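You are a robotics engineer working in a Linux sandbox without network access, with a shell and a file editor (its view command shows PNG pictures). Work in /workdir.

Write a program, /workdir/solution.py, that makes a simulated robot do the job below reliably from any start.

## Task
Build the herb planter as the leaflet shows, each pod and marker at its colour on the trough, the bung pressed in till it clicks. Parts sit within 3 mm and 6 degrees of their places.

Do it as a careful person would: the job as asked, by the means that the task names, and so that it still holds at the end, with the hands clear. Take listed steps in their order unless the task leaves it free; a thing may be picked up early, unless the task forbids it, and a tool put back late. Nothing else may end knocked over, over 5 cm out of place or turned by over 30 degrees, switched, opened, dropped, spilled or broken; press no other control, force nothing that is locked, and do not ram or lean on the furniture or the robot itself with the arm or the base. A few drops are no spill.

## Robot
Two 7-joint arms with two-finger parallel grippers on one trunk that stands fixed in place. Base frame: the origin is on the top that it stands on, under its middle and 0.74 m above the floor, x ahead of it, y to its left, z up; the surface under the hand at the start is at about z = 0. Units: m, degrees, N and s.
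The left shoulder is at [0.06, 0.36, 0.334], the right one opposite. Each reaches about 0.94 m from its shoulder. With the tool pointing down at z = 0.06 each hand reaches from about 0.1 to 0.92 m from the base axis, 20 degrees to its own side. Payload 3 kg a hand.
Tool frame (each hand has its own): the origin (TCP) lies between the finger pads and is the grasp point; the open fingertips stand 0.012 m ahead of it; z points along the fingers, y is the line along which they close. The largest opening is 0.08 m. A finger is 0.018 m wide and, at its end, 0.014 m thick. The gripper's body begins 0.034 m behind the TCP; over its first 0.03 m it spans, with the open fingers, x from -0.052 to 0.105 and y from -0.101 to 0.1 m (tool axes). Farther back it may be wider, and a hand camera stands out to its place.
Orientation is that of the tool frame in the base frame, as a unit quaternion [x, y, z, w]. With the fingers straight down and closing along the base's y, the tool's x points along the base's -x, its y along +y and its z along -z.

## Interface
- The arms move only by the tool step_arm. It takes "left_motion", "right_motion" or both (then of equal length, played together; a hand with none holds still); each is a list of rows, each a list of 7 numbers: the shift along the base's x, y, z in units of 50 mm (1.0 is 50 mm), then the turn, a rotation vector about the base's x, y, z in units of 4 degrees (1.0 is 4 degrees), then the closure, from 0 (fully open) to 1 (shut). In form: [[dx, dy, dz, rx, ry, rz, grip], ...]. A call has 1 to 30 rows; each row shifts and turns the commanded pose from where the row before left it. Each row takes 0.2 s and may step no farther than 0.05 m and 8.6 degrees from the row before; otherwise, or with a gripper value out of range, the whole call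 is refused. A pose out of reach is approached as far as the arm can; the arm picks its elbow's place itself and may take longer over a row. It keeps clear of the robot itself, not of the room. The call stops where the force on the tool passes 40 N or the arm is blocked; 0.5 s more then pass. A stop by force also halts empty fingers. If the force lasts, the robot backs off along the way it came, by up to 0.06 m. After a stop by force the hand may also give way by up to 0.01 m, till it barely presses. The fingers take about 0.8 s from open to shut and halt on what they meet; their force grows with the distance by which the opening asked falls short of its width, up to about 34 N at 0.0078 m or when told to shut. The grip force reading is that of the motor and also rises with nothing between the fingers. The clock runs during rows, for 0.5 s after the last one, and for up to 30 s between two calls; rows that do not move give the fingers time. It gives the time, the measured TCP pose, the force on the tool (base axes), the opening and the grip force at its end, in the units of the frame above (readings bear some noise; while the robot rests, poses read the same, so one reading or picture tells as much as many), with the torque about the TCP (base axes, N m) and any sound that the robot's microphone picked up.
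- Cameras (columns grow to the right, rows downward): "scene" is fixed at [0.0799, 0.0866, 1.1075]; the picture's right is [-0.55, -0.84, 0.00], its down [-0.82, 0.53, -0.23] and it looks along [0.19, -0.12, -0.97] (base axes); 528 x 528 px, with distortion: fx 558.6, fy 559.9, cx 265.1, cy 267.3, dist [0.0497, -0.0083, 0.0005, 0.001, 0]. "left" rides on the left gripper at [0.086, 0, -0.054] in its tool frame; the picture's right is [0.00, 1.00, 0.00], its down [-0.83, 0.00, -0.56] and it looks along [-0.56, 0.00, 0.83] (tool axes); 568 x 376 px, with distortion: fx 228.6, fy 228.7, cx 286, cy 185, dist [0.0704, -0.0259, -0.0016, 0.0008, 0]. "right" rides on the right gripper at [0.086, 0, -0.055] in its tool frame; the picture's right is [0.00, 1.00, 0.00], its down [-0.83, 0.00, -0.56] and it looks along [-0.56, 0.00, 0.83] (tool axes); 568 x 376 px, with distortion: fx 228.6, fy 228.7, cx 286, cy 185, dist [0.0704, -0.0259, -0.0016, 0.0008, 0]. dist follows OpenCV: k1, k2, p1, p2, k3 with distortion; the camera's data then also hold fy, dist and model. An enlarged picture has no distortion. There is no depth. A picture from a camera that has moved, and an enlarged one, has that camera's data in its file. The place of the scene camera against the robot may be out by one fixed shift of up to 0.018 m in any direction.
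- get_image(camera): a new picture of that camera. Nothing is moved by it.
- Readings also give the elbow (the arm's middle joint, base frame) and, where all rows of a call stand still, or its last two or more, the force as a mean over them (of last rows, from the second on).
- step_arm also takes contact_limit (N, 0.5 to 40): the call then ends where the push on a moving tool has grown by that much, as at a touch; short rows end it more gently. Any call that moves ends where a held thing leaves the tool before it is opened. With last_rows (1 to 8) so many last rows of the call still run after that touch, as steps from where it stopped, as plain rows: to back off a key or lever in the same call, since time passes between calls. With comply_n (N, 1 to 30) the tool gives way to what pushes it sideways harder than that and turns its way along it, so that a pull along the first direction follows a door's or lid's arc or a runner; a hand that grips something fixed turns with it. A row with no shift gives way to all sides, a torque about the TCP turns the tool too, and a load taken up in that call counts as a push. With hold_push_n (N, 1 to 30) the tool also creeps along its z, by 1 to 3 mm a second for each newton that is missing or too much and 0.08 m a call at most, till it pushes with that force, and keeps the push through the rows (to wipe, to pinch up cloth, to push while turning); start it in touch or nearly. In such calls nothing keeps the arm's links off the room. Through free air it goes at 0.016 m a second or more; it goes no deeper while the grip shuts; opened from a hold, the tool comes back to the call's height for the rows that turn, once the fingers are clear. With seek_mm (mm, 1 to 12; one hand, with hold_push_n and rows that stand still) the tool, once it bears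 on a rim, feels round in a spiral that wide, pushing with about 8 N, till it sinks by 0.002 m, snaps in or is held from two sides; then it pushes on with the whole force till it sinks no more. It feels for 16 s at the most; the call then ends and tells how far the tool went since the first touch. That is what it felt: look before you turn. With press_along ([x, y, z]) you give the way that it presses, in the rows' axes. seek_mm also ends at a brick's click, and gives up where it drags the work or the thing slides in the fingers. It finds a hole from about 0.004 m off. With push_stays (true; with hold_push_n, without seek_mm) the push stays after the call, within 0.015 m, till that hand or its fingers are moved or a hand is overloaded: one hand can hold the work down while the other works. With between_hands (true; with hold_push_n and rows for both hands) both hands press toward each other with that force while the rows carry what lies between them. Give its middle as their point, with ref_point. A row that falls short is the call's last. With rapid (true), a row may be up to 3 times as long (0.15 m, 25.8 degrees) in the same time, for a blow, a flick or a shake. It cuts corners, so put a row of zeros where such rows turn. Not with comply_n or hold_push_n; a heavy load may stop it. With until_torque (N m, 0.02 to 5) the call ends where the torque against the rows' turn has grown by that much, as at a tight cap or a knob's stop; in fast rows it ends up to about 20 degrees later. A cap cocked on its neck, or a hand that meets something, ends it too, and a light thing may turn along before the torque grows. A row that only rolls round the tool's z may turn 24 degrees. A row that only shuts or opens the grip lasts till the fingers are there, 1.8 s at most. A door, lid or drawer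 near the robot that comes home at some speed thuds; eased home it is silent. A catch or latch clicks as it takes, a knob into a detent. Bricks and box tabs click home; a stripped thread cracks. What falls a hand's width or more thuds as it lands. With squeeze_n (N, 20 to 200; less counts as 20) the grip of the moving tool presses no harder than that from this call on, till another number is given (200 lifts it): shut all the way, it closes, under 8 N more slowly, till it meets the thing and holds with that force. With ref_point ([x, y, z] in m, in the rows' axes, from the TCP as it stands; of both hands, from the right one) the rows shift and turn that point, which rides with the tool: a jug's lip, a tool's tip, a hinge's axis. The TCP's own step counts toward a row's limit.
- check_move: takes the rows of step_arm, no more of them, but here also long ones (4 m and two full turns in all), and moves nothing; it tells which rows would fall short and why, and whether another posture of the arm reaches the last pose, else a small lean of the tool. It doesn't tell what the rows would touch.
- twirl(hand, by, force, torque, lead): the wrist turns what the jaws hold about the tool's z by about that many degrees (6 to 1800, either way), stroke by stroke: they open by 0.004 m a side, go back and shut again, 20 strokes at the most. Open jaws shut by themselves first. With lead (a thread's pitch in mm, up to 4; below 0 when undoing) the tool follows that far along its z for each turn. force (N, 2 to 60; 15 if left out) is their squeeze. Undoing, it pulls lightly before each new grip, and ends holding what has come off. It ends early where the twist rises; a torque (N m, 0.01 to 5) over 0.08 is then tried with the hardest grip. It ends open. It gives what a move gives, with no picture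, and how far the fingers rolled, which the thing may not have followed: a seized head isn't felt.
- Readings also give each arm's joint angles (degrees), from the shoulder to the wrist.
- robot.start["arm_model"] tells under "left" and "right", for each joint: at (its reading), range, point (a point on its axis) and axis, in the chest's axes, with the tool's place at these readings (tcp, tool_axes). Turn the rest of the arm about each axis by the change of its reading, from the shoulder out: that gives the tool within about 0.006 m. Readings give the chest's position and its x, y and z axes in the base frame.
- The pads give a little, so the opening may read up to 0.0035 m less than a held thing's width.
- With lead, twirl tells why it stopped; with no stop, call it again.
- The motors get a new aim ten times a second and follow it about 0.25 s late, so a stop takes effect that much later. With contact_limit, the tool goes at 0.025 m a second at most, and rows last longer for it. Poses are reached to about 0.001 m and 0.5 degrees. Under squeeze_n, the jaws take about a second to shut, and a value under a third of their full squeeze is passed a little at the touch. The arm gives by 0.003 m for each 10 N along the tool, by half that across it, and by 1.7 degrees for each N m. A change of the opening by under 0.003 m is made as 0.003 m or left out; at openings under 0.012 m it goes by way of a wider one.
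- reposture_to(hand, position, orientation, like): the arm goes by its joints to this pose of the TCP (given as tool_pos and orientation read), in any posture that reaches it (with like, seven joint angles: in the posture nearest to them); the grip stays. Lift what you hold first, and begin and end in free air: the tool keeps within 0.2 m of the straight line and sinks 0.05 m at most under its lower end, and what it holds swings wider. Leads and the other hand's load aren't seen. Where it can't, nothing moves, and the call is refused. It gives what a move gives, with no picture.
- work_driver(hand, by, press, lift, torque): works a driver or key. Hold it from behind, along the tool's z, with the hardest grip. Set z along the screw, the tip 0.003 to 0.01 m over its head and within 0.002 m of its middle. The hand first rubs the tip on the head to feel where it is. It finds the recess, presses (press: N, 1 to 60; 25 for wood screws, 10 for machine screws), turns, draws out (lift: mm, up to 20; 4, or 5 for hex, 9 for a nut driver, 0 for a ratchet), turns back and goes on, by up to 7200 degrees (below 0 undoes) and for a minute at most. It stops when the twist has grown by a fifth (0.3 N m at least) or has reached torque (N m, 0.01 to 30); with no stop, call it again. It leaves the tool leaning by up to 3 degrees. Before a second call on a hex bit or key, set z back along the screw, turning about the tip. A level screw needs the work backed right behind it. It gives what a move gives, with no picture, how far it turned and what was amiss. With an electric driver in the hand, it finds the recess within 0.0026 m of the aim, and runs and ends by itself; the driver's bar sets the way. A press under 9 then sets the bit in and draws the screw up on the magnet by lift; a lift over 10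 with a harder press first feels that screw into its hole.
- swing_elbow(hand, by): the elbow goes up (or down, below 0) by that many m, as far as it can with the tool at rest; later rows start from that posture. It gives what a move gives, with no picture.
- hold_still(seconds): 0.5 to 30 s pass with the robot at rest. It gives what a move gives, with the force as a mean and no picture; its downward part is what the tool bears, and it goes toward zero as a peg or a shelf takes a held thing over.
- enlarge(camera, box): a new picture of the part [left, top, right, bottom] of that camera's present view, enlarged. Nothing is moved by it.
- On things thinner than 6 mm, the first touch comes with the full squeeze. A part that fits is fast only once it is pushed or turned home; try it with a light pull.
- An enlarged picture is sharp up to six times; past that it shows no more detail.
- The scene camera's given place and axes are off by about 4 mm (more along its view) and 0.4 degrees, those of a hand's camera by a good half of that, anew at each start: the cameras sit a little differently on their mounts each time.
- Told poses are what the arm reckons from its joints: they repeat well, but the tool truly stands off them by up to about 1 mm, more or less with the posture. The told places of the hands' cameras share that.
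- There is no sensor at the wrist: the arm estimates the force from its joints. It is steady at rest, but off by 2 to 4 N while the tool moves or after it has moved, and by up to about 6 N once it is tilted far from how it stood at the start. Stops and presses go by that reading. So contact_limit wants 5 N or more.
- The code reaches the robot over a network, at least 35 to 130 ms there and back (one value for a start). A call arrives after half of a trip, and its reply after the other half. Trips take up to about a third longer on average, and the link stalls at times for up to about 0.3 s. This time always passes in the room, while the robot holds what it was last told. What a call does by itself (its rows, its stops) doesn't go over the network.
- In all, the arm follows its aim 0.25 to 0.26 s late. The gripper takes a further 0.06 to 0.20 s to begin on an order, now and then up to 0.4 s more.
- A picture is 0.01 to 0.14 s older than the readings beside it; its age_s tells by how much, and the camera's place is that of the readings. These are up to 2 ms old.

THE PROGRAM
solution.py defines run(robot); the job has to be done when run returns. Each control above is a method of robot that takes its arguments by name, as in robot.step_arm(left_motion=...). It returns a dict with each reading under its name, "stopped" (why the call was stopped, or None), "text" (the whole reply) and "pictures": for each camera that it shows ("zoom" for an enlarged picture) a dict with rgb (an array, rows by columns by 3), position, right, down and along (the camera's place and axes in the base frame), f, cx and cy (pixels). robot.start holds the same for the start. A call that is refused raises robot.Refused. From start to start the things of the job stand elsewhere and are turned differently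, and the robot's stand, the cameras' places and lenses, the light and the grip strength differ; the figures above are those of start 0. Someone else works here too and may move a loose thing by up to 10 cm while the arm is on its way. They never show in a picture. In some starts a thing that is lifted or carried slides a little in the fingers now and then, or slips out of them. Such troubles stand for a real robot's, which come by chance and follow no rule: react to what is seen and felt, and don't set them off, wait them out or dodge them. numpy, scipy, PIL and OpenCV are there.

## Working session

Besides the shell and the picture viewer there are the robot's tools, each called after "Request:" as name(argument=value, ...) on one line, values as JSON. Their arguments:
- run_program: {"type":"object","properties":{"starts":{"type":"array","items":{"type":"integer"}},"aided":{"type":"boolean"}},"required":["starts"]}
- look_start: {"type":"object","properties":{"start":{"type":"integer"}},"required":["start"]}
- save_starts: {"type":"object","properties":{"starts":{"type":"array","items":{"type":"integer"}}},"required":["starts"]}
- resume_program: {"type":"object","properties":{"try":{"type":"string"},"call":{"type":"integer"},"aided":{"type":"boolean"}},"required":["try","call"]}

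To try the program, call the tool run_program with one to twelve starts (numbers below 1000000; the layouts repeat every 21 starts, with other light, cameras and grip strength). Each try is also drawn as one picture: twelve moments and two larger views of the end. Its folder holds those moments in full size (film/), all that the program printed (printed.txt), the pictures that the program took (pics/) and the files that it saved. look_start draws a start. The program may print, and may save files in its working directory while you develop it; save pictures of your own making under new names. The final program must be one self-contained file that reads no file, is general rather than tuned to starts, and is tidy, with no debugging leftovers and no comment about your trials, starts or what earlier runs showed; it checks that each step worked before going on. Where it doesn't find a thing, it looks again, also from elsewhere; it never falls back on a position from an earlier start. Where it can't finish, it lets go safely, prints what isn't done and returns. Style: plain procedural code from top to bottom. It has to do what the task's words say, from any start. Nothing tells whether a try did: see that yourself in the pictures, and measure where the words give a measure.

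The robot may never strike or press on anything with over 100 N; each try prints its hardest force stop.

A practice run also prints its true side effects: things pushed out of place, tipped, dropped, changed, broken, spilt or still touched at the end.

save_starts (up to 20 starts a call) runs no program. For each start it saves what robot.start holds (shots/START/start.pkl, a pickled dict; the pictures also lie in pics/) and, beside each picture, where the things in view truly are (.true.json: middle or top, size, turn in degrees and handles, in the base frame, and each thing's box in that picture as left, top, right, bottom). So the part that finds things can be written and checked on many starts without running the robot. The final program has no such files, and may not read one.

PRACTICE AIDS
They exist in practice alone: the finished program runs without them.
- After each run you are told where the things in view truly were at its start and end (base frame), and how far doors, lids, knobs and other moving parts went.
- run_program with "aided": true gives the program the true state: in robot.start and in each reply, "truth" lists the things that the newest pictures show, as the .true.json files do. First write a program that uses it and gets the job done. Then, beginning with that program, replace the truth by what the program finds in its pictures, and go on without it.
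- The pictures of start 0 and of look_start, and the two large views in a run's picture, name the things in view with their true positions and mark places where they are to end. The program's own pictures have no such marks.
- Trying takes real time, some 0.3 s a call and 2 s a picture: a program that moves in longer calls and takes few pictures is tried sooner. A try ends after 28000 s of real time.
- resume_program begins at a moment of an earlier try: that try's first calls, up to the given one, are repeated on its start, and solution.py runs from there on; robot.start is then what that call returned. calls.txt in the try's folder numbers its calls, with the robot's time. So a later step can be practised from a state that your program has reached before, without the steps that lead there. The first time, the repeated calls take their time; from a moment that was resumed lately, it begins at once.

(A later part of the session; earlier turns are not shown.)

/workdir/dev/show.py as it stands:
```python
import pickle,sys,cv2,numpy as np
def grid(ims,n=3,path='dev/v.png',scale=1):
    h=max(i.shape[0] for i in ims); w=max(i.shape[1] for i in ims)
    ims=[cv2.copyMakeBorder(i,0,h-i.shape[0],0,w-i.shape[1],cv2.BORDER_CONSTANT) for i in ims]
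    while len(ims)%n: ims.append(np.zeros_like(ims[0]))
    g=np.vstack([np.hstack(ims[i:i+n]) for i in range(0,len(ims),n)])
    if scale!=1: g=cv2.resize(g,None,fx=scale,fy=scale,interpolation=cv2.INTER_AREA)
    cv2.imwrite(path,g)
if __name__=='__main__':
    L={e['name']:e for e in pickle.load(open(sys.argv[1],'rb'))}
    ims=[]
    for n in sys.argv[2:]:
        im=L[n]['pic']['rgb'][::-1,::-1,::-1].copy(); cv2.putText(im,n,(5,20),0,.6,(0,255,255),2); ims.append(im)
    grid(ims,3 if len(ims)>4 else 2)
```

```bash
cd /workdir && cat src/80_handle.py
```

```text
# ---------------------------------------------------------------- taking and placing

GENTLE_GRIP, FIRM_GRIP = 20, 200
TOUCH = 7
LIGHT_PUSH, BUNG_PUSH = 10, 30


def box_of(part):
    return carry(part['pose'], corners_of(part['kind']))


def lose(part, why):
    part.update({'last seen': carry(part['pose'], middle_of(part['kind'])), 'pose': None, 'seat': None, 'sought': False})
    raise Setback('the %s %s' % (part['kind'], why))


def check_held(hand):
    """Makes sure by the opening that a hand still has the part that it took, if any."""
    part = now['held'][hand]
    if part is None:
        return
    part['pose'] = tool_of(hand) @ part['in hand']
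    if opening_of(hand) < part['width'] - (2 if part['width'] < 16 else part['width'] / 2):
        now['held'][hand] = None
        lose(part, 'has slipped out of the fingers')


def go_to(hand, joints):
    there = travel(hand, joints)
    play(hand, [np.zeros(6)] * (1 if there else 5))
    check_held(hand)
    if not there:
        raise Setback('the %s arm found no free way' % hand)


def come_down(hand, tool, way, height, leeway=0):
    """Lines the tool up with a pose where it is, then comes down along a way to a height over it, slowly at the end.
    Gives how far above that height it has ended, as after a touch; some leeway may be allowed for that."""
    start = aim_of(hand)
    above = max(height, (start[:3, 3] - tool[:3, 3]) @ way)
    stops = [start] + [shifted(tool, way * level) for level in (above, min(above, max(height, 7)), height)]
    rows = [row for one, two, stride in zip(stops, stops[1:], (5, 4.5, 1.5)) for row in rows_to(one, two, stride)]
    play(hand, rows + [np.zeros(6)], contact_limit=TOUCH + 2)
    check_held(hand)
    miss = (tool_of(hand) - stops[-1])[:3, 3]
    if np.linalg.norm(miss - way * np.clip(miss @ way, 0, leeway)) > 3.2:
        now['missed'][hand].append(tool)
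        raise Setback('the %s hand was held up on its way down' % hand)
    return miss @ way


def rise(hand):
    """Takes a hand, with what it holds, straight up until it is clear of everything."""
    scene = scene_for(hand)
    tools = np.array([shifted(tool_of(hand), height * UP) for height in range(0, 260, 10)])
    clear = ball_gap(scene['solids'], tools, scene['balls']) > 19
    if not clear[0]:
        top = tools[clear.argmax() if clear.any() else 12]
        slow = shifted(tools[0], UP * min(18, top[2, 3] - tools[0][2, 3]))
        play(hand, rows_to(tools[0], slow, 6) + rows_to(slow, top, 15) + [np.zeros(6)])


def refit(views, part, spreads):
    """Corrects a loose part's pose from close views; if the last one does not show it there, it counts as lost."""
    score, pose = rated(views, part, part['pose'], spreads)
    if score < SURE:
        other_score, other = best_rest(views, part, pose, (0, MAT_TOP, TOP))
        if other_score > max(SURE, 1.3 * score):
            score, pose = other_score, other
    score, pose = grounded(views, part, score, pose)
    if min(score, rated(views[-1:], part, pose, [[0.5] * 6])[0]) < 0.8 * LIKELY:
        lose(part, 'is not where it was')
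    part['pose'] = levelled(part['kind'], pose)


def take(plan):
    """Looks at a part from above, then from nearer, grips it and lifts it."""
    part, hand, hold = plan['part'], plan['hand'], plan['hold']
    kind = part['kind']
    set_jaws(hand, hold['width'] + SPARE_OPENING)
    go_to(hand, plan['joints'])
    pose, way, views = plan['pose'], unit((plan['top'] - plan['tool'])[:3, 3]), []
    for height, spreads in ((24, [[6, 6, 2, 5, 5, 8], [2, 2, 1.5, 4, 4, 3]]), (0, [[1.5, 1.5, 1.5, 3, 3, 2]])):
        views.append(close_up(hand, box_of(part), 6 + height / 2))
        refit(views, part, spreads)
        pose = spun_like(kind, part['pose'], pose)
        tool = pose @ hold['tool']
        balls = np.vstack([PALM_BALLS, finger_balls(opening_of(hand))])
        if np.linalg.norm((tool - plan['tool'])[:3, 3]) > 12 or ball_gap(solids_around(part), tool, balls) < -1.5:
            raise Setback('the %s has to be taken another way' % kind)
        if come_down(hand, tool, way, height, hold['leeway']) > 0.8 and not height:
            play(hand, [np.append(0.8 * way, np.zeros(3)), np.zeros(6)])
    set_jaws(hand, 0, squeeze_n=FIRM_GRIP if kind in ('plate', 'bar', 'post', 'bung') else GENTLE_GRIP)
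    if not -4 < opening_of(hand) - hold['width'] < 2:
        set_jaws(hand, max(opening_of(hand), hold['width']) + SPARE_OPENING)
        now['missed'][hand].append(tool)
        raise Setback('the fingers did not close on the %s' % kind)
    in_hand = inverse(tool_of(hand)) @ pose
    in_hand[1, 3] -= carry(in_hand, hold['tool'][:3, 3])[1]
    part.update({'in hand': in_hand, 'gripped': in_hand, 'hold': hold, 'width': opening_of(hand), 'bound for': plan['goal']['step']})
    now['held'][hand] = part
    rise(hand)


def look_in_hand(hand, views):
    """Measures how the part sits in the fingers: as it was gripped, unless the pictures show that it has slid."""
    part, tool = now['held'][hand], tool_of(hand)
    fits = []
    for spreads in ([[0.8, 0.6, 0.8, 0.6, 0.5, 0.6]], [[5, 1, 7, 2, 12, 3], [1.5, 0.6, 1.5, 1, 3, 1]]):
        pose = tool @ part['gripped']
        for spread in spreads:
            pose, score, _ = fit(views, part['kind'], pose, spread, [], tool, 0.15)
        fits.append((score, pose))
    slid = fits[1][0] > max(1.35 * fits[0][0], fits[0][0] + 0.15)
    score, part['pose'] = fits[int(slid)]
    part['in hand'] = inverse(tool) @ part['pose']
    if slid:
        part['gripped'] = part['in hand']
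    return score


def track_trough(views, part):
    """Corrects the trough's pose from close views round a part; tells whether they show it."""
    hiders = [solid for other in now['parts'] if other['pose'] is not None
              for solid in placed(other['pose'], solids_of(other['kind']))]
    pose, score = now['trough'], 0
    pivot = frame([*part['pose'][:2, 3], TOP], pose[:3, :3])
    for spread in ([3, 3, 1, 0.1, 0.1, 1], [0.7, 0.7, 0.7, 0.1, 0.1, 0.3]):
        pose, score, _ = fit(views, 'trough', pose, spread, hiders, pivot, 0.15)
    if score > LIKELY:
        set_trough(pose)
    return score > LIKELY


def look_at_trough(views, part):
    """Gives how the trough's pose has changed; if it has gone from its place, it is sought anew."""
    before = now['trough']
    if not track_trough(views, part):
        regain_trough()
        raise Setback('the trough was not where it had been')
    return now['trough'] @ inverse(before)


def peer_past(hand):
    """Measures the trough from a little aside, for a held part that hides it; gives how it has changed."""
    aside = np.append(-55 * now['trough'][:3, 1], np.zeros(3))
    play(hand, [aside / 4] * 4 + [np.zeros(6)] * 2)
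    check_held(hand)
    change = look_at_trough([close_up(hand, carry(now['trough'], corners_of('trough')))], now['held'][hand])
    play(hand, [-aside / 4] * 4 + [np.zeros(6)] * 2)
    check_held(hand)
    return change


def line_up(hand, pose, step):
    """Looks at the held part and its seat, comes down to just over the rim, and looks again until the part stands
    square over it. Gives the part's pose at the seat as it is seen from there."""
    part = now['held'][hand]
    kind, planned = part['kind'], part['in hand']
    depth = depth_of(kind) if step else 0
    if step and kind == 'bar':
        pose = peer_past(hand) @ pose
    for look in range(4):
        views = [close_up(hand, box_of(part))]
        seat_shows = step and kind != 'bar'
        if seat_shows:
            views.append(close_up(hand, carry(pose, [(x, y, depth + z) for x in (-30, 30) for y in (-30, 30) for z in (0, 20)])))
        look_in_hand(hand, views)
        if seat_shows:
            pose = look_at_trough(views, part) @ pose
        if np.linalg.norm(turn_between(planned, part['in hand'])) > 6:
            raise Setback('the %s has turned in the fingers' % kind)
        pose = spun_like(kind, pose, part['pose'])
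        askew = np.linalg.norm(turn_between(part['pose'], pose))
        if look and askew < 0.3 + 0.15 * look and np.linalg.norm((pose - part['pose'])[:2, 3]) < 2:
            break
        come_down(hand, pose @ inverse(part['in hand']), UP, depth + 5)
    return pose


def sink(hand, place):
    """Takes the TCP over a place, then down to it until it touches, slowly at both ends; gives how far short it is."""
    start = aim_of(hand)
    over = frame([*place[:2], start[2, 3]], start[:3, :3])
    way = max(0, start[2, 3] - place[2] + 1.5)
    stops = [shifted(over, -UP * depth) for depth in (0, min(9, way), max(min(9, way), way - 6), way)]
    rows = rows_to(start, over, 2)
    for upper, lower, stride in zip(stops, stops[1:], (1, 3.5, 1)):
        rows += rows_to(upper, lower, stride)
    play(hand, rows + [np.zeros(6)], contact_limit=TOUCH)
    check_held(hand)
    return tool_of(hand)[2, 3] - place[2]


def insert(hand, place, short):
    """Lowers the held part into its seat. Where it catches, it is pushed a little, and on the rim it feels round."""
    kind = now['held'][hand]['kind']
    depth = depth_of(kind)
    wanted, allowed = (depth - 2, depth - 2) if kind == 'bung' else (short + 1.5, short + max(2, depth / 7))
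    left = sink(hand, place)
    if left > wanted:
        play(hand, [np.zeros(6)] * 6, hold_push_n=LIGHT_PUSH, press_along=[0, 0, -1])
        left = sink(hand, np.append(aim_of(hand)[:2, 3], place[2]))
    if left > allowed:
        play(hand, [np.zeros(6)] * 3, hold_push_n=LIGHT_PUSH, seek_mm=3, press_along=[0, 0, -1])
        left = sink(hand, np.append(aim_of(hand)[:2, 3], place[2]))
    if left > allowed:
        raise Setback('the %s stuck %.0f mm short of its seat' % (kind, left))


def let_go(hand):
    part = now['held'][hand]
    set_jaws(hand, part['width'] + SPARE_OPENING)
    now['held'][hand] = None
    rise(hand)
    part['pose'] = levelled(part['kind'], settled(part))


def put(hand, goal):
    """Carries the held part over its goal, lines it up, lowers it until it sits, and lets go."""
    part, step = now['held'][hand], goal['step']
    kind = part['kind']
    holds = [{'tool': inverse(part['in hand']), 'width': part['width']}]
    if np.abs(carry(part['hold']['tool'] @ part['in hand'], corners_of(kind)) - corners_of(kind)).max() < 3:
        holds.append(part['hold'])
    chosen = next(filter(None, (stance(hand, part, ways_to_put(part, hold, goal), joints_of(hand)) for hold in holds)), None)
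    if chosen is None:
        raise Setback('the %s cannot be put there as it is held' % kind)
    go_to(hand, chosen['joints'])
    short = chosen['pose'][2, 3] - seat_pose(step)[2, 3] if step else 0
    pose = line_up(hand, shifted(chosen['pose'], -short * UP), step)
    place = pose[:3, 3] - tool_of(hand)[:3, :3] @ part['in hand'][:3, 3]
    now['heard'], part['bound for'] = '', step
    if step:
        insert(hand, place, short)
    else:
        sink(hand, place)
    let_go(hand)
    part['shifts'] += 1
    if step:
        part.update(pose=levelled(kind, pose), seat=None if step['spare'] else step)


def set_down(hand):
    """Frees a hand of its part: on a free spot, or failing that on whatever is under it."""
    part = now['held'][hand]
    for tilt in sorted(RESTS[family(part['kind'])], key=lambda rest: abs(rest - tilt_of(part['pose']))) * 2:
        for goal in resting_goals(part, tilt) if now['held'][hand] else []:
            if now['held'][hand]:
                attempt(put, hand, goal)
    if now['held'][hand]:
        sink(hand, tool_of(hand)[:3, 3] - UP * box_of(part)[:, 2].min())
        let_go(hand)


def attempt(action, *arguments):
    """Gives an action's result, or None after a setback, from which the hands back off."""
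    try:
        return action(*arguments)
    except Setback as setback:
        print('Setback: %s.' % setback)
        for hand in HANDS:
            rise(hand)
        return None


def press_home(part):
    """Presses the bung with the shut fingertips until it clicks."""
    hold = {'tool': frame([0, 0, corners_of('bung')[-1, 2] + depth_of('bung') + 14], DOWN), 'width': -SPARE_OPENING}
    ways = ways_to_take(part, hold)
    options = [dict(chosen, hand=hand) for hand in HANDS for chosen in [stance(hand, part, ways, joints_of(hand))] if chosen]
    if not options:
        raise Setback('the bung cannot be reached')
    chosen = min(options, key=lambda option: option['cost'])
    hand, home = chosen['hand'], chosen['tool'][:3, 3] - UP * (depth_of('bung') + 2)
    set_jaws(hand, 0, squeeze_n=GENTLE_GRIP)
    go_to(hand, chosen['joints'])
    come_down(hand, chosen['tool'], UP, 3)
    sink(hand, home)
    play(hand, [np.zeros(6)] * 12, hold_push_n=BUNG_PUSH, press_along=[0, 0, -1])
    left = tool_of(hand)[2, 3] - home[2]
    rise(hand)
    if abs(left) > (3 if 'snap' in now['heard'] or 'click' in now['heard'] else 1.2):
        raise Setback('the bung has not clicked home')
    return True


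def seated_pose(views, part):
    """How well some views show a part that has been put on its seat, and its pose there."""
    track_trough(views, part)
    fits = []
    for spreads in ([[1.2, 1.2, 1.2, 1.5, 1.5, 1]], [[4, 4, 7, 7, 7, 2], [1.5, 1.5, 1.5, 2, 2, 1]]):
        pose = part['pose']
        for spread in spreads:
            pose, score, _ = fit(views, part['kind'], pose, spread, solids_around(part))
        fits.append((score, pose))
    return fits[int(fits[1][0] > 1.25 * fits[0][0])]


def confirm(part):
    """Checks in a picture that a part sits at its seat, and in case of doubt from other sides."""
    hand = min(HANDS, key=lambda hand: np.linalg.norm((tool_of(hand) - part['pose'])[:3, 3]))
    score, pose = seated_pose([close_up(hand, box_of(part), 25)], part)
    views = []
    for bearing in (0, 90, -90):
        if score > LIKELY and sits_at(part['seat'], pose):
            return True
        if aim_camera(hand, box_of(part).mean(0), bearing, 30, 130 + span_of(part['kind']), 50):
            views.append(close_up(hand, box_of(part), 25))
            score, pose = seated_pose(views, part)
    if score < LIKELY:
        lose(part, 'does not show at its seat')
    if not sits_at(part['seat'], pose):
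        part.update(pose=levelled(part['kind'], pose), seat=None)
        raise Setback('the %s does not sit right' % part['kind'])
    return True
```

```bash
cd /workdir && ls -d runs/03* && cat dev/sum.sh dev/lib.py dev/ed.py && grep -h -i "left the tool\|slip" runs/030*/debug.txt runs/030*/*/debug.txt 2>/dev/null | head -20
```

```text
runs/030_start10
runs/030_start13
runs/030_start15
runs/030_start16
runs/030_start18
runs/030_start19
runs/030_start2
runs/030_start20
runs/030_start7
#!/bin/bash
# anomalies of runs
for d in "$@"; do f=$d/debug.txt; [ -f $f ] || f=$d/printed.txt; echo "--- $d"; grep -E "Setback|STAGE|NO PLAN|search|found|regain|set down|glide|reposture|push moved|OFF|limit|left the tool|thud|Error|out of reach|LOST|Not done" $f | grep -v "push moved .* 30\.\|F .* 29\.\|F .* 30\." | cut -c1-${W:-170}; done
import glob,pickle,sys,time
sys.path.insert(0,'/workdir/dev')
from show import grid
for _f in sorted(glob.glob('/workdir/src/*.py')): exec(compile(open(_f).read(),_f,'exec'))
np.set_printoptions(precision=2,suppress=True,linewidth=170)
STARTS=[0,1,3,4,5,6,8,9,11,12,14,17]
def reset():
    now.clear(); now['colour cast']={h:np.zeros(2) for h in HANDS}; now['parts']=[]; now['camera fix']={h:np.eye(4) for h in HANDS}
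    now.update(trough=None,fixtures=[],held={h:None for h in HANDS},missed={h:[] for h in HANDS})
def prep(v):
    v['smooth']=cv2.GaussianBlur(np.float32(v['rgb']),(0,0),0.7); return v
def survey_of(s):
    V,t=pickle.load(open(f'/workdir/runs/012_start{s}/survey.pkl','rb'))
    return [prep(v) for p in V for v in p],t
def kind_of(n):
    for a,b in (('basil','green'),('thyme','purple'),('chives','yellow')):
        if a in n: return n.replace(a,b)
    return n.split()[-1]
def draw(v,items,hiders=(),flip=True,scale=1):
    im=cv2.resize(v['rgb'][:,:,::-1].copy(),None,fx=scale,fy=scale,interpolation=cv2.INTER_CUBIC)
    for kind,pose in items:
        eye=camera_of(v)[:3,3]; P,T,N,C=outline(kind,pose,eye)
        P=P[(P-eye)@camera_of(v)[:3,2]>10]
        if len(P): P=P[~hidden(list(hiders)+hand_solids(v['tool'],v['opening']),eye,P)]
        for a in (project(v,P)+.5)*scale-.5:
            if abs(a).max()<5000: cv2.circle(im,(int(a[0]*16),int(a[1]*16)),14,(255,0,255),-1,cv2.LINE_AA,4)
    return im[::-1,::-1].copy() if flip else im
def pv(p): return np.concatenate([p[:3,3],[angle(p[:3,2],UP),heading(p[:3,0])]])
def load_run(d):
    d=d if d.startswith('runs') else sorted(glob.glob('/workdir/runs/'+d+'*'))[0]
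    L=pickle.load(open(d+'/log.pkl','rb')); L['files']=sorted(glob.glob(d+'/pics/*_zoom.png'),key=lambda f:int(f.split('/')[-1].split('_')[0])); return L
def view_of(L,i):
    v=dict(L['views'][i]); v['rgb']=cv2.imread(L['files'][i])[:,:,::-1].copy(); v['id']=i; return prep(v)
def restore(L,e):
    reset(); now.update(pickle.loads(pickle.dumps(e['state']))); return [view_of(L,i) for i in e['views']],now['parts'][e['idx']]
def label(im,t): cv2.putText(im,t,(5,18),0,.55,(0,255,255),2); return im
def sub(f,a,b,n=1):
    s=open(f).read(); assert a in s,(f,a); open(f,'w').write(s.replace(a,b,n))
def cut(f,a,b,new):
    s=open(f).read(); i=s.index(a); j=s.index(b,i) if b else len(s); open(f,'w').write(s[:i]+new+s[j:])
[ 550 109]      stopped: stopped in row 5 (right hand): the held thing left the tool 
Setback: the dome has slipped out of the fingers.
[ 688 128]      stopped: stopped in row 7 (left hand): the held thing left the tool 
Setback: the green marker has slipped out of the fingers.
[ 729 130]      stopped: stopped (right hand): the held thing left the tool {'heard': 'thud', 'stopped (right hand)': 'the held thing left the tool; the commanded pose is now the measured one'}
Setback: the yellow marker has slipped out of the fingers.
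[ 834 128]      stopped: stopped in row 7 (right hand): the held thing left the tool 
Setback: the tube has slipped out of the fingers.
[ 224  41]      stopped: stopped in row 7 (left hand): the held thing left the tool 
Setback: the basket has slipped out of the fingers.
```

```bash
cd /workdir && ls runs/030_start2 && for d in runs/02[4-9]* runs/030*; do f=$d/debug.txt; [ -f $f ] || f=$d/printed.txt; echo "$d: $(grep -c 'not where it was' $f) moved, $(grep -c slipped $f) slips, $(grep -c regain $f) regain; $(grep -h 'not where it was' $f | head -2 | tr '\n' ' ')"; done; grep -il "someone\|moved by" runs/030*/*.txt runs/030*/*.json 2>/dev/null | head
```

```text
calls.txt
debug.txt
film
film.png
log.pkl
pics
printed.txt
solution.py
runs/024_start0: 0 moved, 0 slips, 0 regain; 
runs/025_start0: 0 moved, 0 slips, 0 regain; 
runs/026_start0: 0 moved, 0 slips, 0 regain; 
runs/027_start0: 0 moved, 0 slips, 0 regain; 
runs/027_start9: 0 moved, 0 slips, 0 regain; 
runs/028_start9: 0 moved, 0 slips, 0 regain; 
runs/029_start11: 1 moved, 0 slips, 0 regain; Setback: the green marker is not where it was. 
runs/029_start12: 2 moved, 0 slips, 0 regain; Setback: the bung is not where it was. Setback: the bung is not where it was. 
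runs/029_start3: 1 moved, 0 slips, 0 regain; Setback: the bung is not where it was. 
runs/029_start4: 0 moved, 0 slips, 0 regain; 
runs/029_start6: 1 moved, 0 slips, 0 regain; Setback: the basket is not where it was. 
runs/029_start8: 0 moved, 1 slips, 0 regain; 
runs/030_start10: 0 moved, 0 slips, 0 regain; 
runs/030_start13: 1 moved, 0 slips, 0 regain; Setback: the basket is not where it was. 
runs/030_start15: 2 moved, 2 slips, 0 regain; Setback: the tube is not where it was. Setback: the tube is not where it was. 
runs/030_start16: 9 moved, 0 slips, 0 regain; Setback: the bung is not where it was. Setback: the bung is not where it was. 
runs/030_start18: 0 moved, 1 slips, 3 regain; 
runs/030_start19: 0 moved, 0 slips, 0 regain; 
runs/030_start2: 0 moved, 1 slips, 0 regain; 
runs/030_start20: 1 moved, 0 slips, 0 regain; Setback: the basket is not where it was. 
runs/030_start7: 2 moved, 1 slips, 0 regain; Setback: the basket is not where it was. Setback: the basket is not where it was. 
```

```bash
cd /workdir && W=150 dev/sum.sh runs/030_start10 runs/030_start13 runs/030_start19 runs/030_start20 | head -70
```

```text
--- runs/030_start10
[ 101  22]    push moved [ 0.4  0.1 -0.5] F [0.1 4.4 8.2]
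[ 109  22]    push moved [-1.2  2.  -5.5] F [0.2 2.5 3.8]
[ 166  30]    reposture False [ 70.  45.   9.  75.  -7.  60. -71.] [ 49.  10. -35.  93.  -3.  82. -51.]
[ 168  30]    reposture False [ 70.  45.   9.  75.  -7.  60. -71.] [ 60.  28. -14.  84.  -5.  72. -61.]
[ 169  30]    reposture False [ 70.  45.   9.  75.  -7.  60. -71.] [ 66.  37.  -4.  79.  -6.  66. -66.]
[ 170  30]    reposture False [ 70.  45.   9.  75.  -7.  60. -71.] [ 69.  41.   1.  77.  -5.  63. -69.]
[ 174  30]    glide [ 239.88 -361.87  170.57]
[ 464  85]    reposture False [  9. -10.  -2. 162.  79.   9.  36.] [  6.  -7. -28. 164. 152. -21.  89.]
[ 559 103]    push moved [  0.2  -0.1 -14.7] F [-1.3  2.7 13.8]
[ 593 106]    reposture False [ -34.  -26.   67.  156. -142.  -19.    1.] [ 47.  21.  29. 126. -52.  41. -65.]
[ 595 106]    reposture False [ -34.  -26.   67.  156. -142.  -19.    1.] [ 13.  -3.  41. 141. -96.  12. -33.]
[ 654 119]    push moved [ 0.1  0.1 -0.1] F [-0.5  3.5 12.3]
[ 665 119]    push moved [-0.7 -0.1 -4.2] F [-0.1 -2.2 -0.8]
[ 685 119]    push moved [ 0.2  1.4 -4.2] F [-2.9  8.6 27.1]
[ 686 119]      stopped: stopped in row 2 (left hand): the force on the tool passed its limit at 40 N (the readings are from after the stop) 
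--- runs/030_start13
Setback: the basket is not where it was.
[ 131  25] search basket [ 467.68 -333.09   39.23]
[ 139  29]   found (array([ 453.18, -427.69,   11.23,    0.06,  136.05]), '0.53')
[ 478  87]    reposture False [  8. -20.   2. 163.  82.  10.  17.] [ 15. -21. -27. 168. 152. -26.  45.]
[ 480  87]    reposture False [  8. -20.   2. 163.  82.  10.  17.] [ 13. -20. -14. 166. 117.  -8.  31.]
[ 531 100]    push moved [  0.    0.8 -14.8] F [ 2.7 -1.8  7.3]
[ 612 110]    reposture False [ -34.  -25.   64.  156. -141.  -19.   -5.] [ 44.  20.  31. 127. -53.  41. -66.]
[ 615 110]    reposture False [ -34.  -25.   64.  156. -141.  -19.   -5.] [ 12.  -2.  40. 142. -96.  11. -36.]
[ 679 123]    push moved [ 0.6  0.2 -2. ] F [-4.8  4.1 10.1]
[ 703 123]      stopped: stopped in row 2 (left hand): the force on the tool passed its limit at 42 N (the readings are from after the stop) 
[ 789 136]    push moved [ 0.   0.1 -4.9] F [ 1.2 -1.9  9.8]
--- runs/030_start19
[ 100  22]    push moved [ 0.1  0.1 -0.2] F [-2.6  1.   8.5]
[ 565 112]    reposture False [ -25.  -27.   54.  155. -150.  -23.    1.] [ 35.  20.  39. 130. -57.  41. -64.]
[ 568 112]    reposture False [ -25.  -27.   54.  155. -150.  -23.    1.] [  12.   -3.   39.  143. -103.   10.  -32.]
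[ 583 118]    push moved [ 0.  -0.1 -0.1] F [-1.  -3.4  8.8]
[ 592 118]      stopped: stopped in row 3 (right hand): the force on the tool passed its limit at 55 N (the readings are from after the stop) {'the ri
[ 592 118]    push moved [ -0.3  -0.4 -22.4] F [2.  0.2 1.3]
[ 640 125]    push moved [0. 0. 0.] F [-1.9  1.6 10.7]
[ 647 125]    push moved [-0.4  2.4 -2.1] F [ 0.  -0.1  2.3]
[ 711 131]    push moved [0.5 0.  0. ] F [ 0.1 -0.7  6.6]
[ 717 131]    push moved [-1.3 -2.  -0.1] F [ 0.1  1.  -0.2]
Setback: the tube stuck 13 mm short of its seat.
[ 733 135]    push moved [ 0.1  0.2 -0.2] F [-4.3  0.7  8.8]
[ 738 135]    push moved [-2.4 -2.1 -0.3] F [-1.2  1.4  0.1]
Setback: the tube stuck 11 mm short of its seat.
[ 754 139]    push moved [0.3 0.1 0. ] F [-4.2  0.7  9.4]
[ 761 139]    push moved [-4.5  1.4 -0.9] F [-1.   1.8 -0.2]
Setback: the tube stuck 10 mm short of its seat.
[ 765 139] set down
Setback: the right hand was held up on its way down.
Setback: the tube cannot be put there as it is held.
Setback: the right hand was held up on its way down.
Setback: the tube cannot be put there as it is held.
Setback: the tube has to be taken another way.
--- runs/030_start20
[ 103  22]    push moved [-0.1 -0.2 -0.5] F [ 1.3  3.4 10.4]
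[ 108  22]    push moved [-0.9  0.6 -5.5] F [0.2 2.4 2.9]
[ 140  25]    reposture True [ 46.  -1.  -1. 149.  -0.  32.  61.] [ 21.  -1.  25. 149.   0.  32.  61.]
Setback: the basket is not where it was.
[ 213  39] search basket [ 227.43 -335.83   37.  ]
[ 226  43]   found (array([ 273.33, -426.35,    9.43,    0.03,  115.3 ]), '0.55')
[ 238  43]    reposture False [ 65.  60.  18.  53. -17.  62.   1.] [ 46.  17. -28.  82.  -9.  83. -14.]
[ 240  43]    reposture False [ 65.  60.  18.  53. -17.  62.   1.] [ 55.  38.  -5.  68. -13.  72.  -6.]
[ 241  43]    reposture False [ 65.  60.  18.  53. -17.  62.   1.] [ 60.  49.   7.  61. -16.  67.  -2.]
[ 246  43]    glide [ 273.16 -425.11  169.85]
[ 608 112]    reposture False [ -37.  -26.   70.  154. -142.  -20.    1.] [ 19.  -2.  34. 139. -88.  11. -41.]
Setback: the yellow marker has turned in the fingers.
[ 692 127]      stopped: stopped in row 2 (left hand): the force on the tool passed its limit at 40 N (the readings are from after the stop) 
```

```bash
cd /workdir && grep -n "" runs/030_start19/debug.txt | sed -n '/== tube/,/== float/p' | cut -c1-200 | head -90
```

```text
197:[ 668 125] == tube: right cost 18 lean 7 yaw -170 at [253. 218.   9.   0. -35.]  (2s)
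198:[ 683 126]    refit 0.54 (was 0.54) [-1.2  -1.74  0.65] tilt 0.1 free 0.54/1.3
199:[ 688 127]    refit 0.62 (was 0.54) [ 0.15  0.03 -0.27] tilt 0.1 free 0.62/0.1
200:[ 696 127]    held 19.5 [-0.06 -0.16  0.03 -0.12  0.26  0.14]
201:[ 701 129]    in hand 0.54 bottom [-0.31 -0.07  1.01] top [-0.65 -0.77  0.96] turn [-0.48  0.23 -0.06]
202:[ 701 129]    trough 0.69 [ 0.92  0.46  0.12 -0.15]
203:[ 704 131]    in hand 0.53 bottom [ 0.46 -0.35 -0.65] top [ 0.    0.17 -0.71] turn [0.35 0.31 0.04]
204:[ 704 131]    trough 0.59 [-0.04 -0.19  0.25 -0.01]
205:[ 710 131]      stopped: stopped in row 23 (right hand): touch 
206:[ 710 131]    sink left 13.2 F [ 0.1  1.  -0.3] off [0.04 0.23] at [120.71 -29.99  31.16] open 18.5
207:[ 711 131]    push moved [0.5 0.  0. ] F [ 0.1 -0.7  6.6]
208:[ 713 131]      stopped: stopped in row 4 (right hand): touch 
209:[ 713 131]    sink left 12.9 F [-0.5  0.5  1.4] off [0.2 0.2] at [120.53 -29.29  30.86] open 18.5
210:[ 717 131]      stopped: stopped in row 3 (right hand): it sank and bears again, or is held from two sides {'the right tool went since the first touch': [-0.0014, -0.0021, -0.0002]}
211:[ 717 131]    push moved [-1.3 -2.  -0.1] F [ 0.1  1.  -0.2]
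212:[ 719 131]      stopped: stopped in row 4 (right hand): touch 
213:[ 719 131]    sink left 12.7 F [ 0.   1.  -0.6] off [0.6 0.5] at [121.9  -29.73  30.66] open 18.5
214:Setback: the tube stuck 13 mm short of its seat.
215:[ 722 133]    in hand 0.54 bottom [-0.52  0.16 -0.58] top [ 0.09 -0.15 -0.5 ] turn [-0.21 -0.42 -0.03]
216:[ 722 133]    trough 0.61 [ 0.75 -0.12  0.01  0.05]
217:[ 725 135]    in hand 0.53 bottom [0.91 0.11 0.91] top [ 0.09 -0.01  0.81] turn [-0.08  0.57 -0.01]
218:[ 725 135]    trough 0.59 [-0.02 -0.    0.09  0.01]
219:[ 731 135]      stopped: stopped in row 22 (right hand): touch 
220:[ 731 135]    sink left 12.2 F [-1.2  1.1  0.1] off [0.28 0.25] at [120.81 -29.76  30.21] open 18.5
221:[ 733 135]    push moved [ 0.1  0.2 -0.2] F [-4.3  0.7  8.8]
222:[ 734 135]      stopped: stopped in row 4 (right hand): touch 
223:[ 734 135]    sink left 11.4 F [-0.4  1.   0. ] off [-0.2  0. ] at [120.6  -29.86  29.41] open 18.5
224:[ 738 135]      stopped: stopped in row 3 (right hand): it sank and bears again, or is held from two sides {'the right tool went since the first touch': [-0.0026, -0.002, -0.0004]}
225:[ 738 135]    push moved [-2.4 -2.1 -0.3] F [-1.2  1.4  0.1]
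226:[ 740 135]      stopped: stopped in row 4 (right hand): touch 
227:[ 740 135]    sink left 10.9 F [-1.8  1.1  2.3] off [0.8 0.3] at [122.3  -31.37  28.91] open 18.5
228:Setback: the tube stuck 11 mm short of its seat.
229:[ 744 137]    in hand 0.55 bottom [-0.19  0.25  0.16] top [0.45 0.07 0.24] turn [-0.12 -0.44 -0.01]
230:[ 744 137]    trough 0.60 [ 0.95 -0.96 -0.31 -0.36]
231:[ 746 139]    in hand 0.53 bottom [ 0.56  0.06 -0.16] top [-0.26 -0.05 -0.25] turn [-0.08  0.56 -0.01]
232:[ 746 139]    trough 0.56 [0.07 0.05 0.22 0.02]
233:[ 752 139]      stopped: stopped in row 24 (right hand): touch 
234:[ 752 139]    sink left 11.1 F [-1.2  1.4  1.3] off [ 0.03 -0.14] at [121.22 -30.02  29.07] open 18.5
235:[ 754 139]    push moved [0.3 0.1 0. ] F [-4.2  0.7  9.4]
236:[ 755 139]      stopped: stopped in row 4 (right hand): touch 
237:[ 755 139]    sink left 10.7 F [-1.1  1.7  0.6] off [0.  0.1] at [121.03 -29.72  28.67] open 18.5
238:[ 761 139]      stopped: stopped in row 3 (right hand): it sank and bears again, or is held from two sides {'the right tool went since the first touch': [-0.0046, 0.0013, -0.001]}
239:[ 761 139]    push moved [-4.5  1.4 -0.9] F [-1.   1.8 -0.2]
240:[ 763 139]      stopped: stopped in row 4 (right hand): touch 
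241:[ 763 139]    sink left 9.8 F [-1.   2.  -0.3] off [0.1 0. ] at [120.33 -34.29  27.79] open 18.5
242:Setback: the tube stuck 10 mm short of its seat.
243:[ 765 139] set down
244:[ 769 140]    in hand 0.52 bottom [-0.98  0.01  0.13] top [0.33 0.   0.29] turn [-0.  -0.9  0. ]
245:[ 775 140]      stopped: stopped in row 23 (right hand): touch 
246:Setback: the right hand was held up on its way down.
247:Setback: the tube cannot be put there as it is held.
248:[ 783 141]    in hand 0.61 bottom [-0.17 -0.14  0.79] top [0.15 0.01 0.83] turn [ 0.1  -0.22  0.02]
249:[ 789 141]      stopped: stopped in row 25 (right hand): touch 
250:Setback: the right hand was held up on its way down.
251:Setback: the tube cannot be put there as it is held.
252:[ 798 141]    sink left -1.0 F [-0.9  0.8  0. ] off [0.7 0. ] at [277.76  44.69  78.93] open 18.5
253:[ 801 141] == tube: right cost 12 lean 15 yaw 180 at [ 408. -413.   49.    0.   -0.]  (1s)
254:[ 806 142]    refit 0.60 (was 0.54) [ -1.71  -0.84 -39.08] tilt 0.1 free 0.60/0.1
255:Setback: the tube has to be taken another way.
256:[ 806 142] == tube: right cost 13 lean 15 yaw -45 at [ 406. -414.   10.    0.  -45.]  (1s)
257:[ 816 143]    refit 0.61 (was 0.54) [-0.41  0.83 -0.03] tilt 0.1 free 0.61/0.2
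258:[ 821 144]    refit 0.64 (was 0.54) [ 0.04 -0.08  0.67] tilt 0.1 free 0.64/0.5
259:[ 829 144]    held 19.5 [-0.21 -0.13 -0.04 -0.09  0.03 -0.13]
260:[ 831 146]    in hand 0.61 bottom [-0.74 -0.61  0.21] top [-0.49 -0.75  0.14] turn [-0.09 -0.18  0.03]
261:[ 831 146]    trough 0.72 [-1.41 -2.98  0.3  -0.89]
262:[ 834 148]    in hand 0.63 bottom [-0.04 -0.02  0.01] top [ 0.07  0.08 -0.02] turn [ 0.07 -0.08 -0.02]
263:[ 834 148]    trough 0.78 [ 0.05 -0.37  0.23  0.02]
264:[ 841 148]    sink left -0.1 F [-1.3  2.3  1.9] off [0.01 0.39] at [120.65 -30.07  17.91] open 19.5
265:[ 845 149]    trough 0.75 [-0.16  0.38 -0.25 -0.06]
266:[ 845 149]    confirm 0.64 [ 0.01  0.09 -0.18  0.02 -0.06  0.  ] 
267:[ 845 149] == float: left cost 17 lean 8 yaw 158 at [317. 220.  10.   0.   8.]  (2s)
```

```bash
cd /workdir && export OMP_NUM_THREADS=1 OPENBLAS_NUM_THREADS=1 && cat dev/ov2.py; python3 dev/ov2.py 030_start19:126 030_start19:127 030_start19:128 030_start19:130 030_start19:131 030_start19:139 030_start19:140 030_start19:141 030_start19:145; cat runs/030_start19/printed.txt | head -20
```

```text
exec(open('/workdir/dev/lib.py').read())
ims=[]; cache={}
for a in sys.argv[1:]:
    r,i=a.split(':'); L=cache.setdefault(r,None) or load_run(r); cache[r]=L
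    i=int(i)-1; E=[e for e in L['fits'] if e['views'][-1]==i or (i in e['views'] and e['tag']!='refit')]
    reset(); now.update(L['world']); v=view_of(L,i); items=[]
    for e in E[-2:]:
        restore(L,e); items.append(('trough',e['result'][1]) if e['tag']=='trough' else (e['kind'],e['result'][1] if 'result' in e else e['pose']))
    ims.append(label(draw(v,items),a+' '+' '.join(e['tag'] for e in E[-2:])))
grid(ims,3 if len(ims)>4 else 2)
The planter is built.
```

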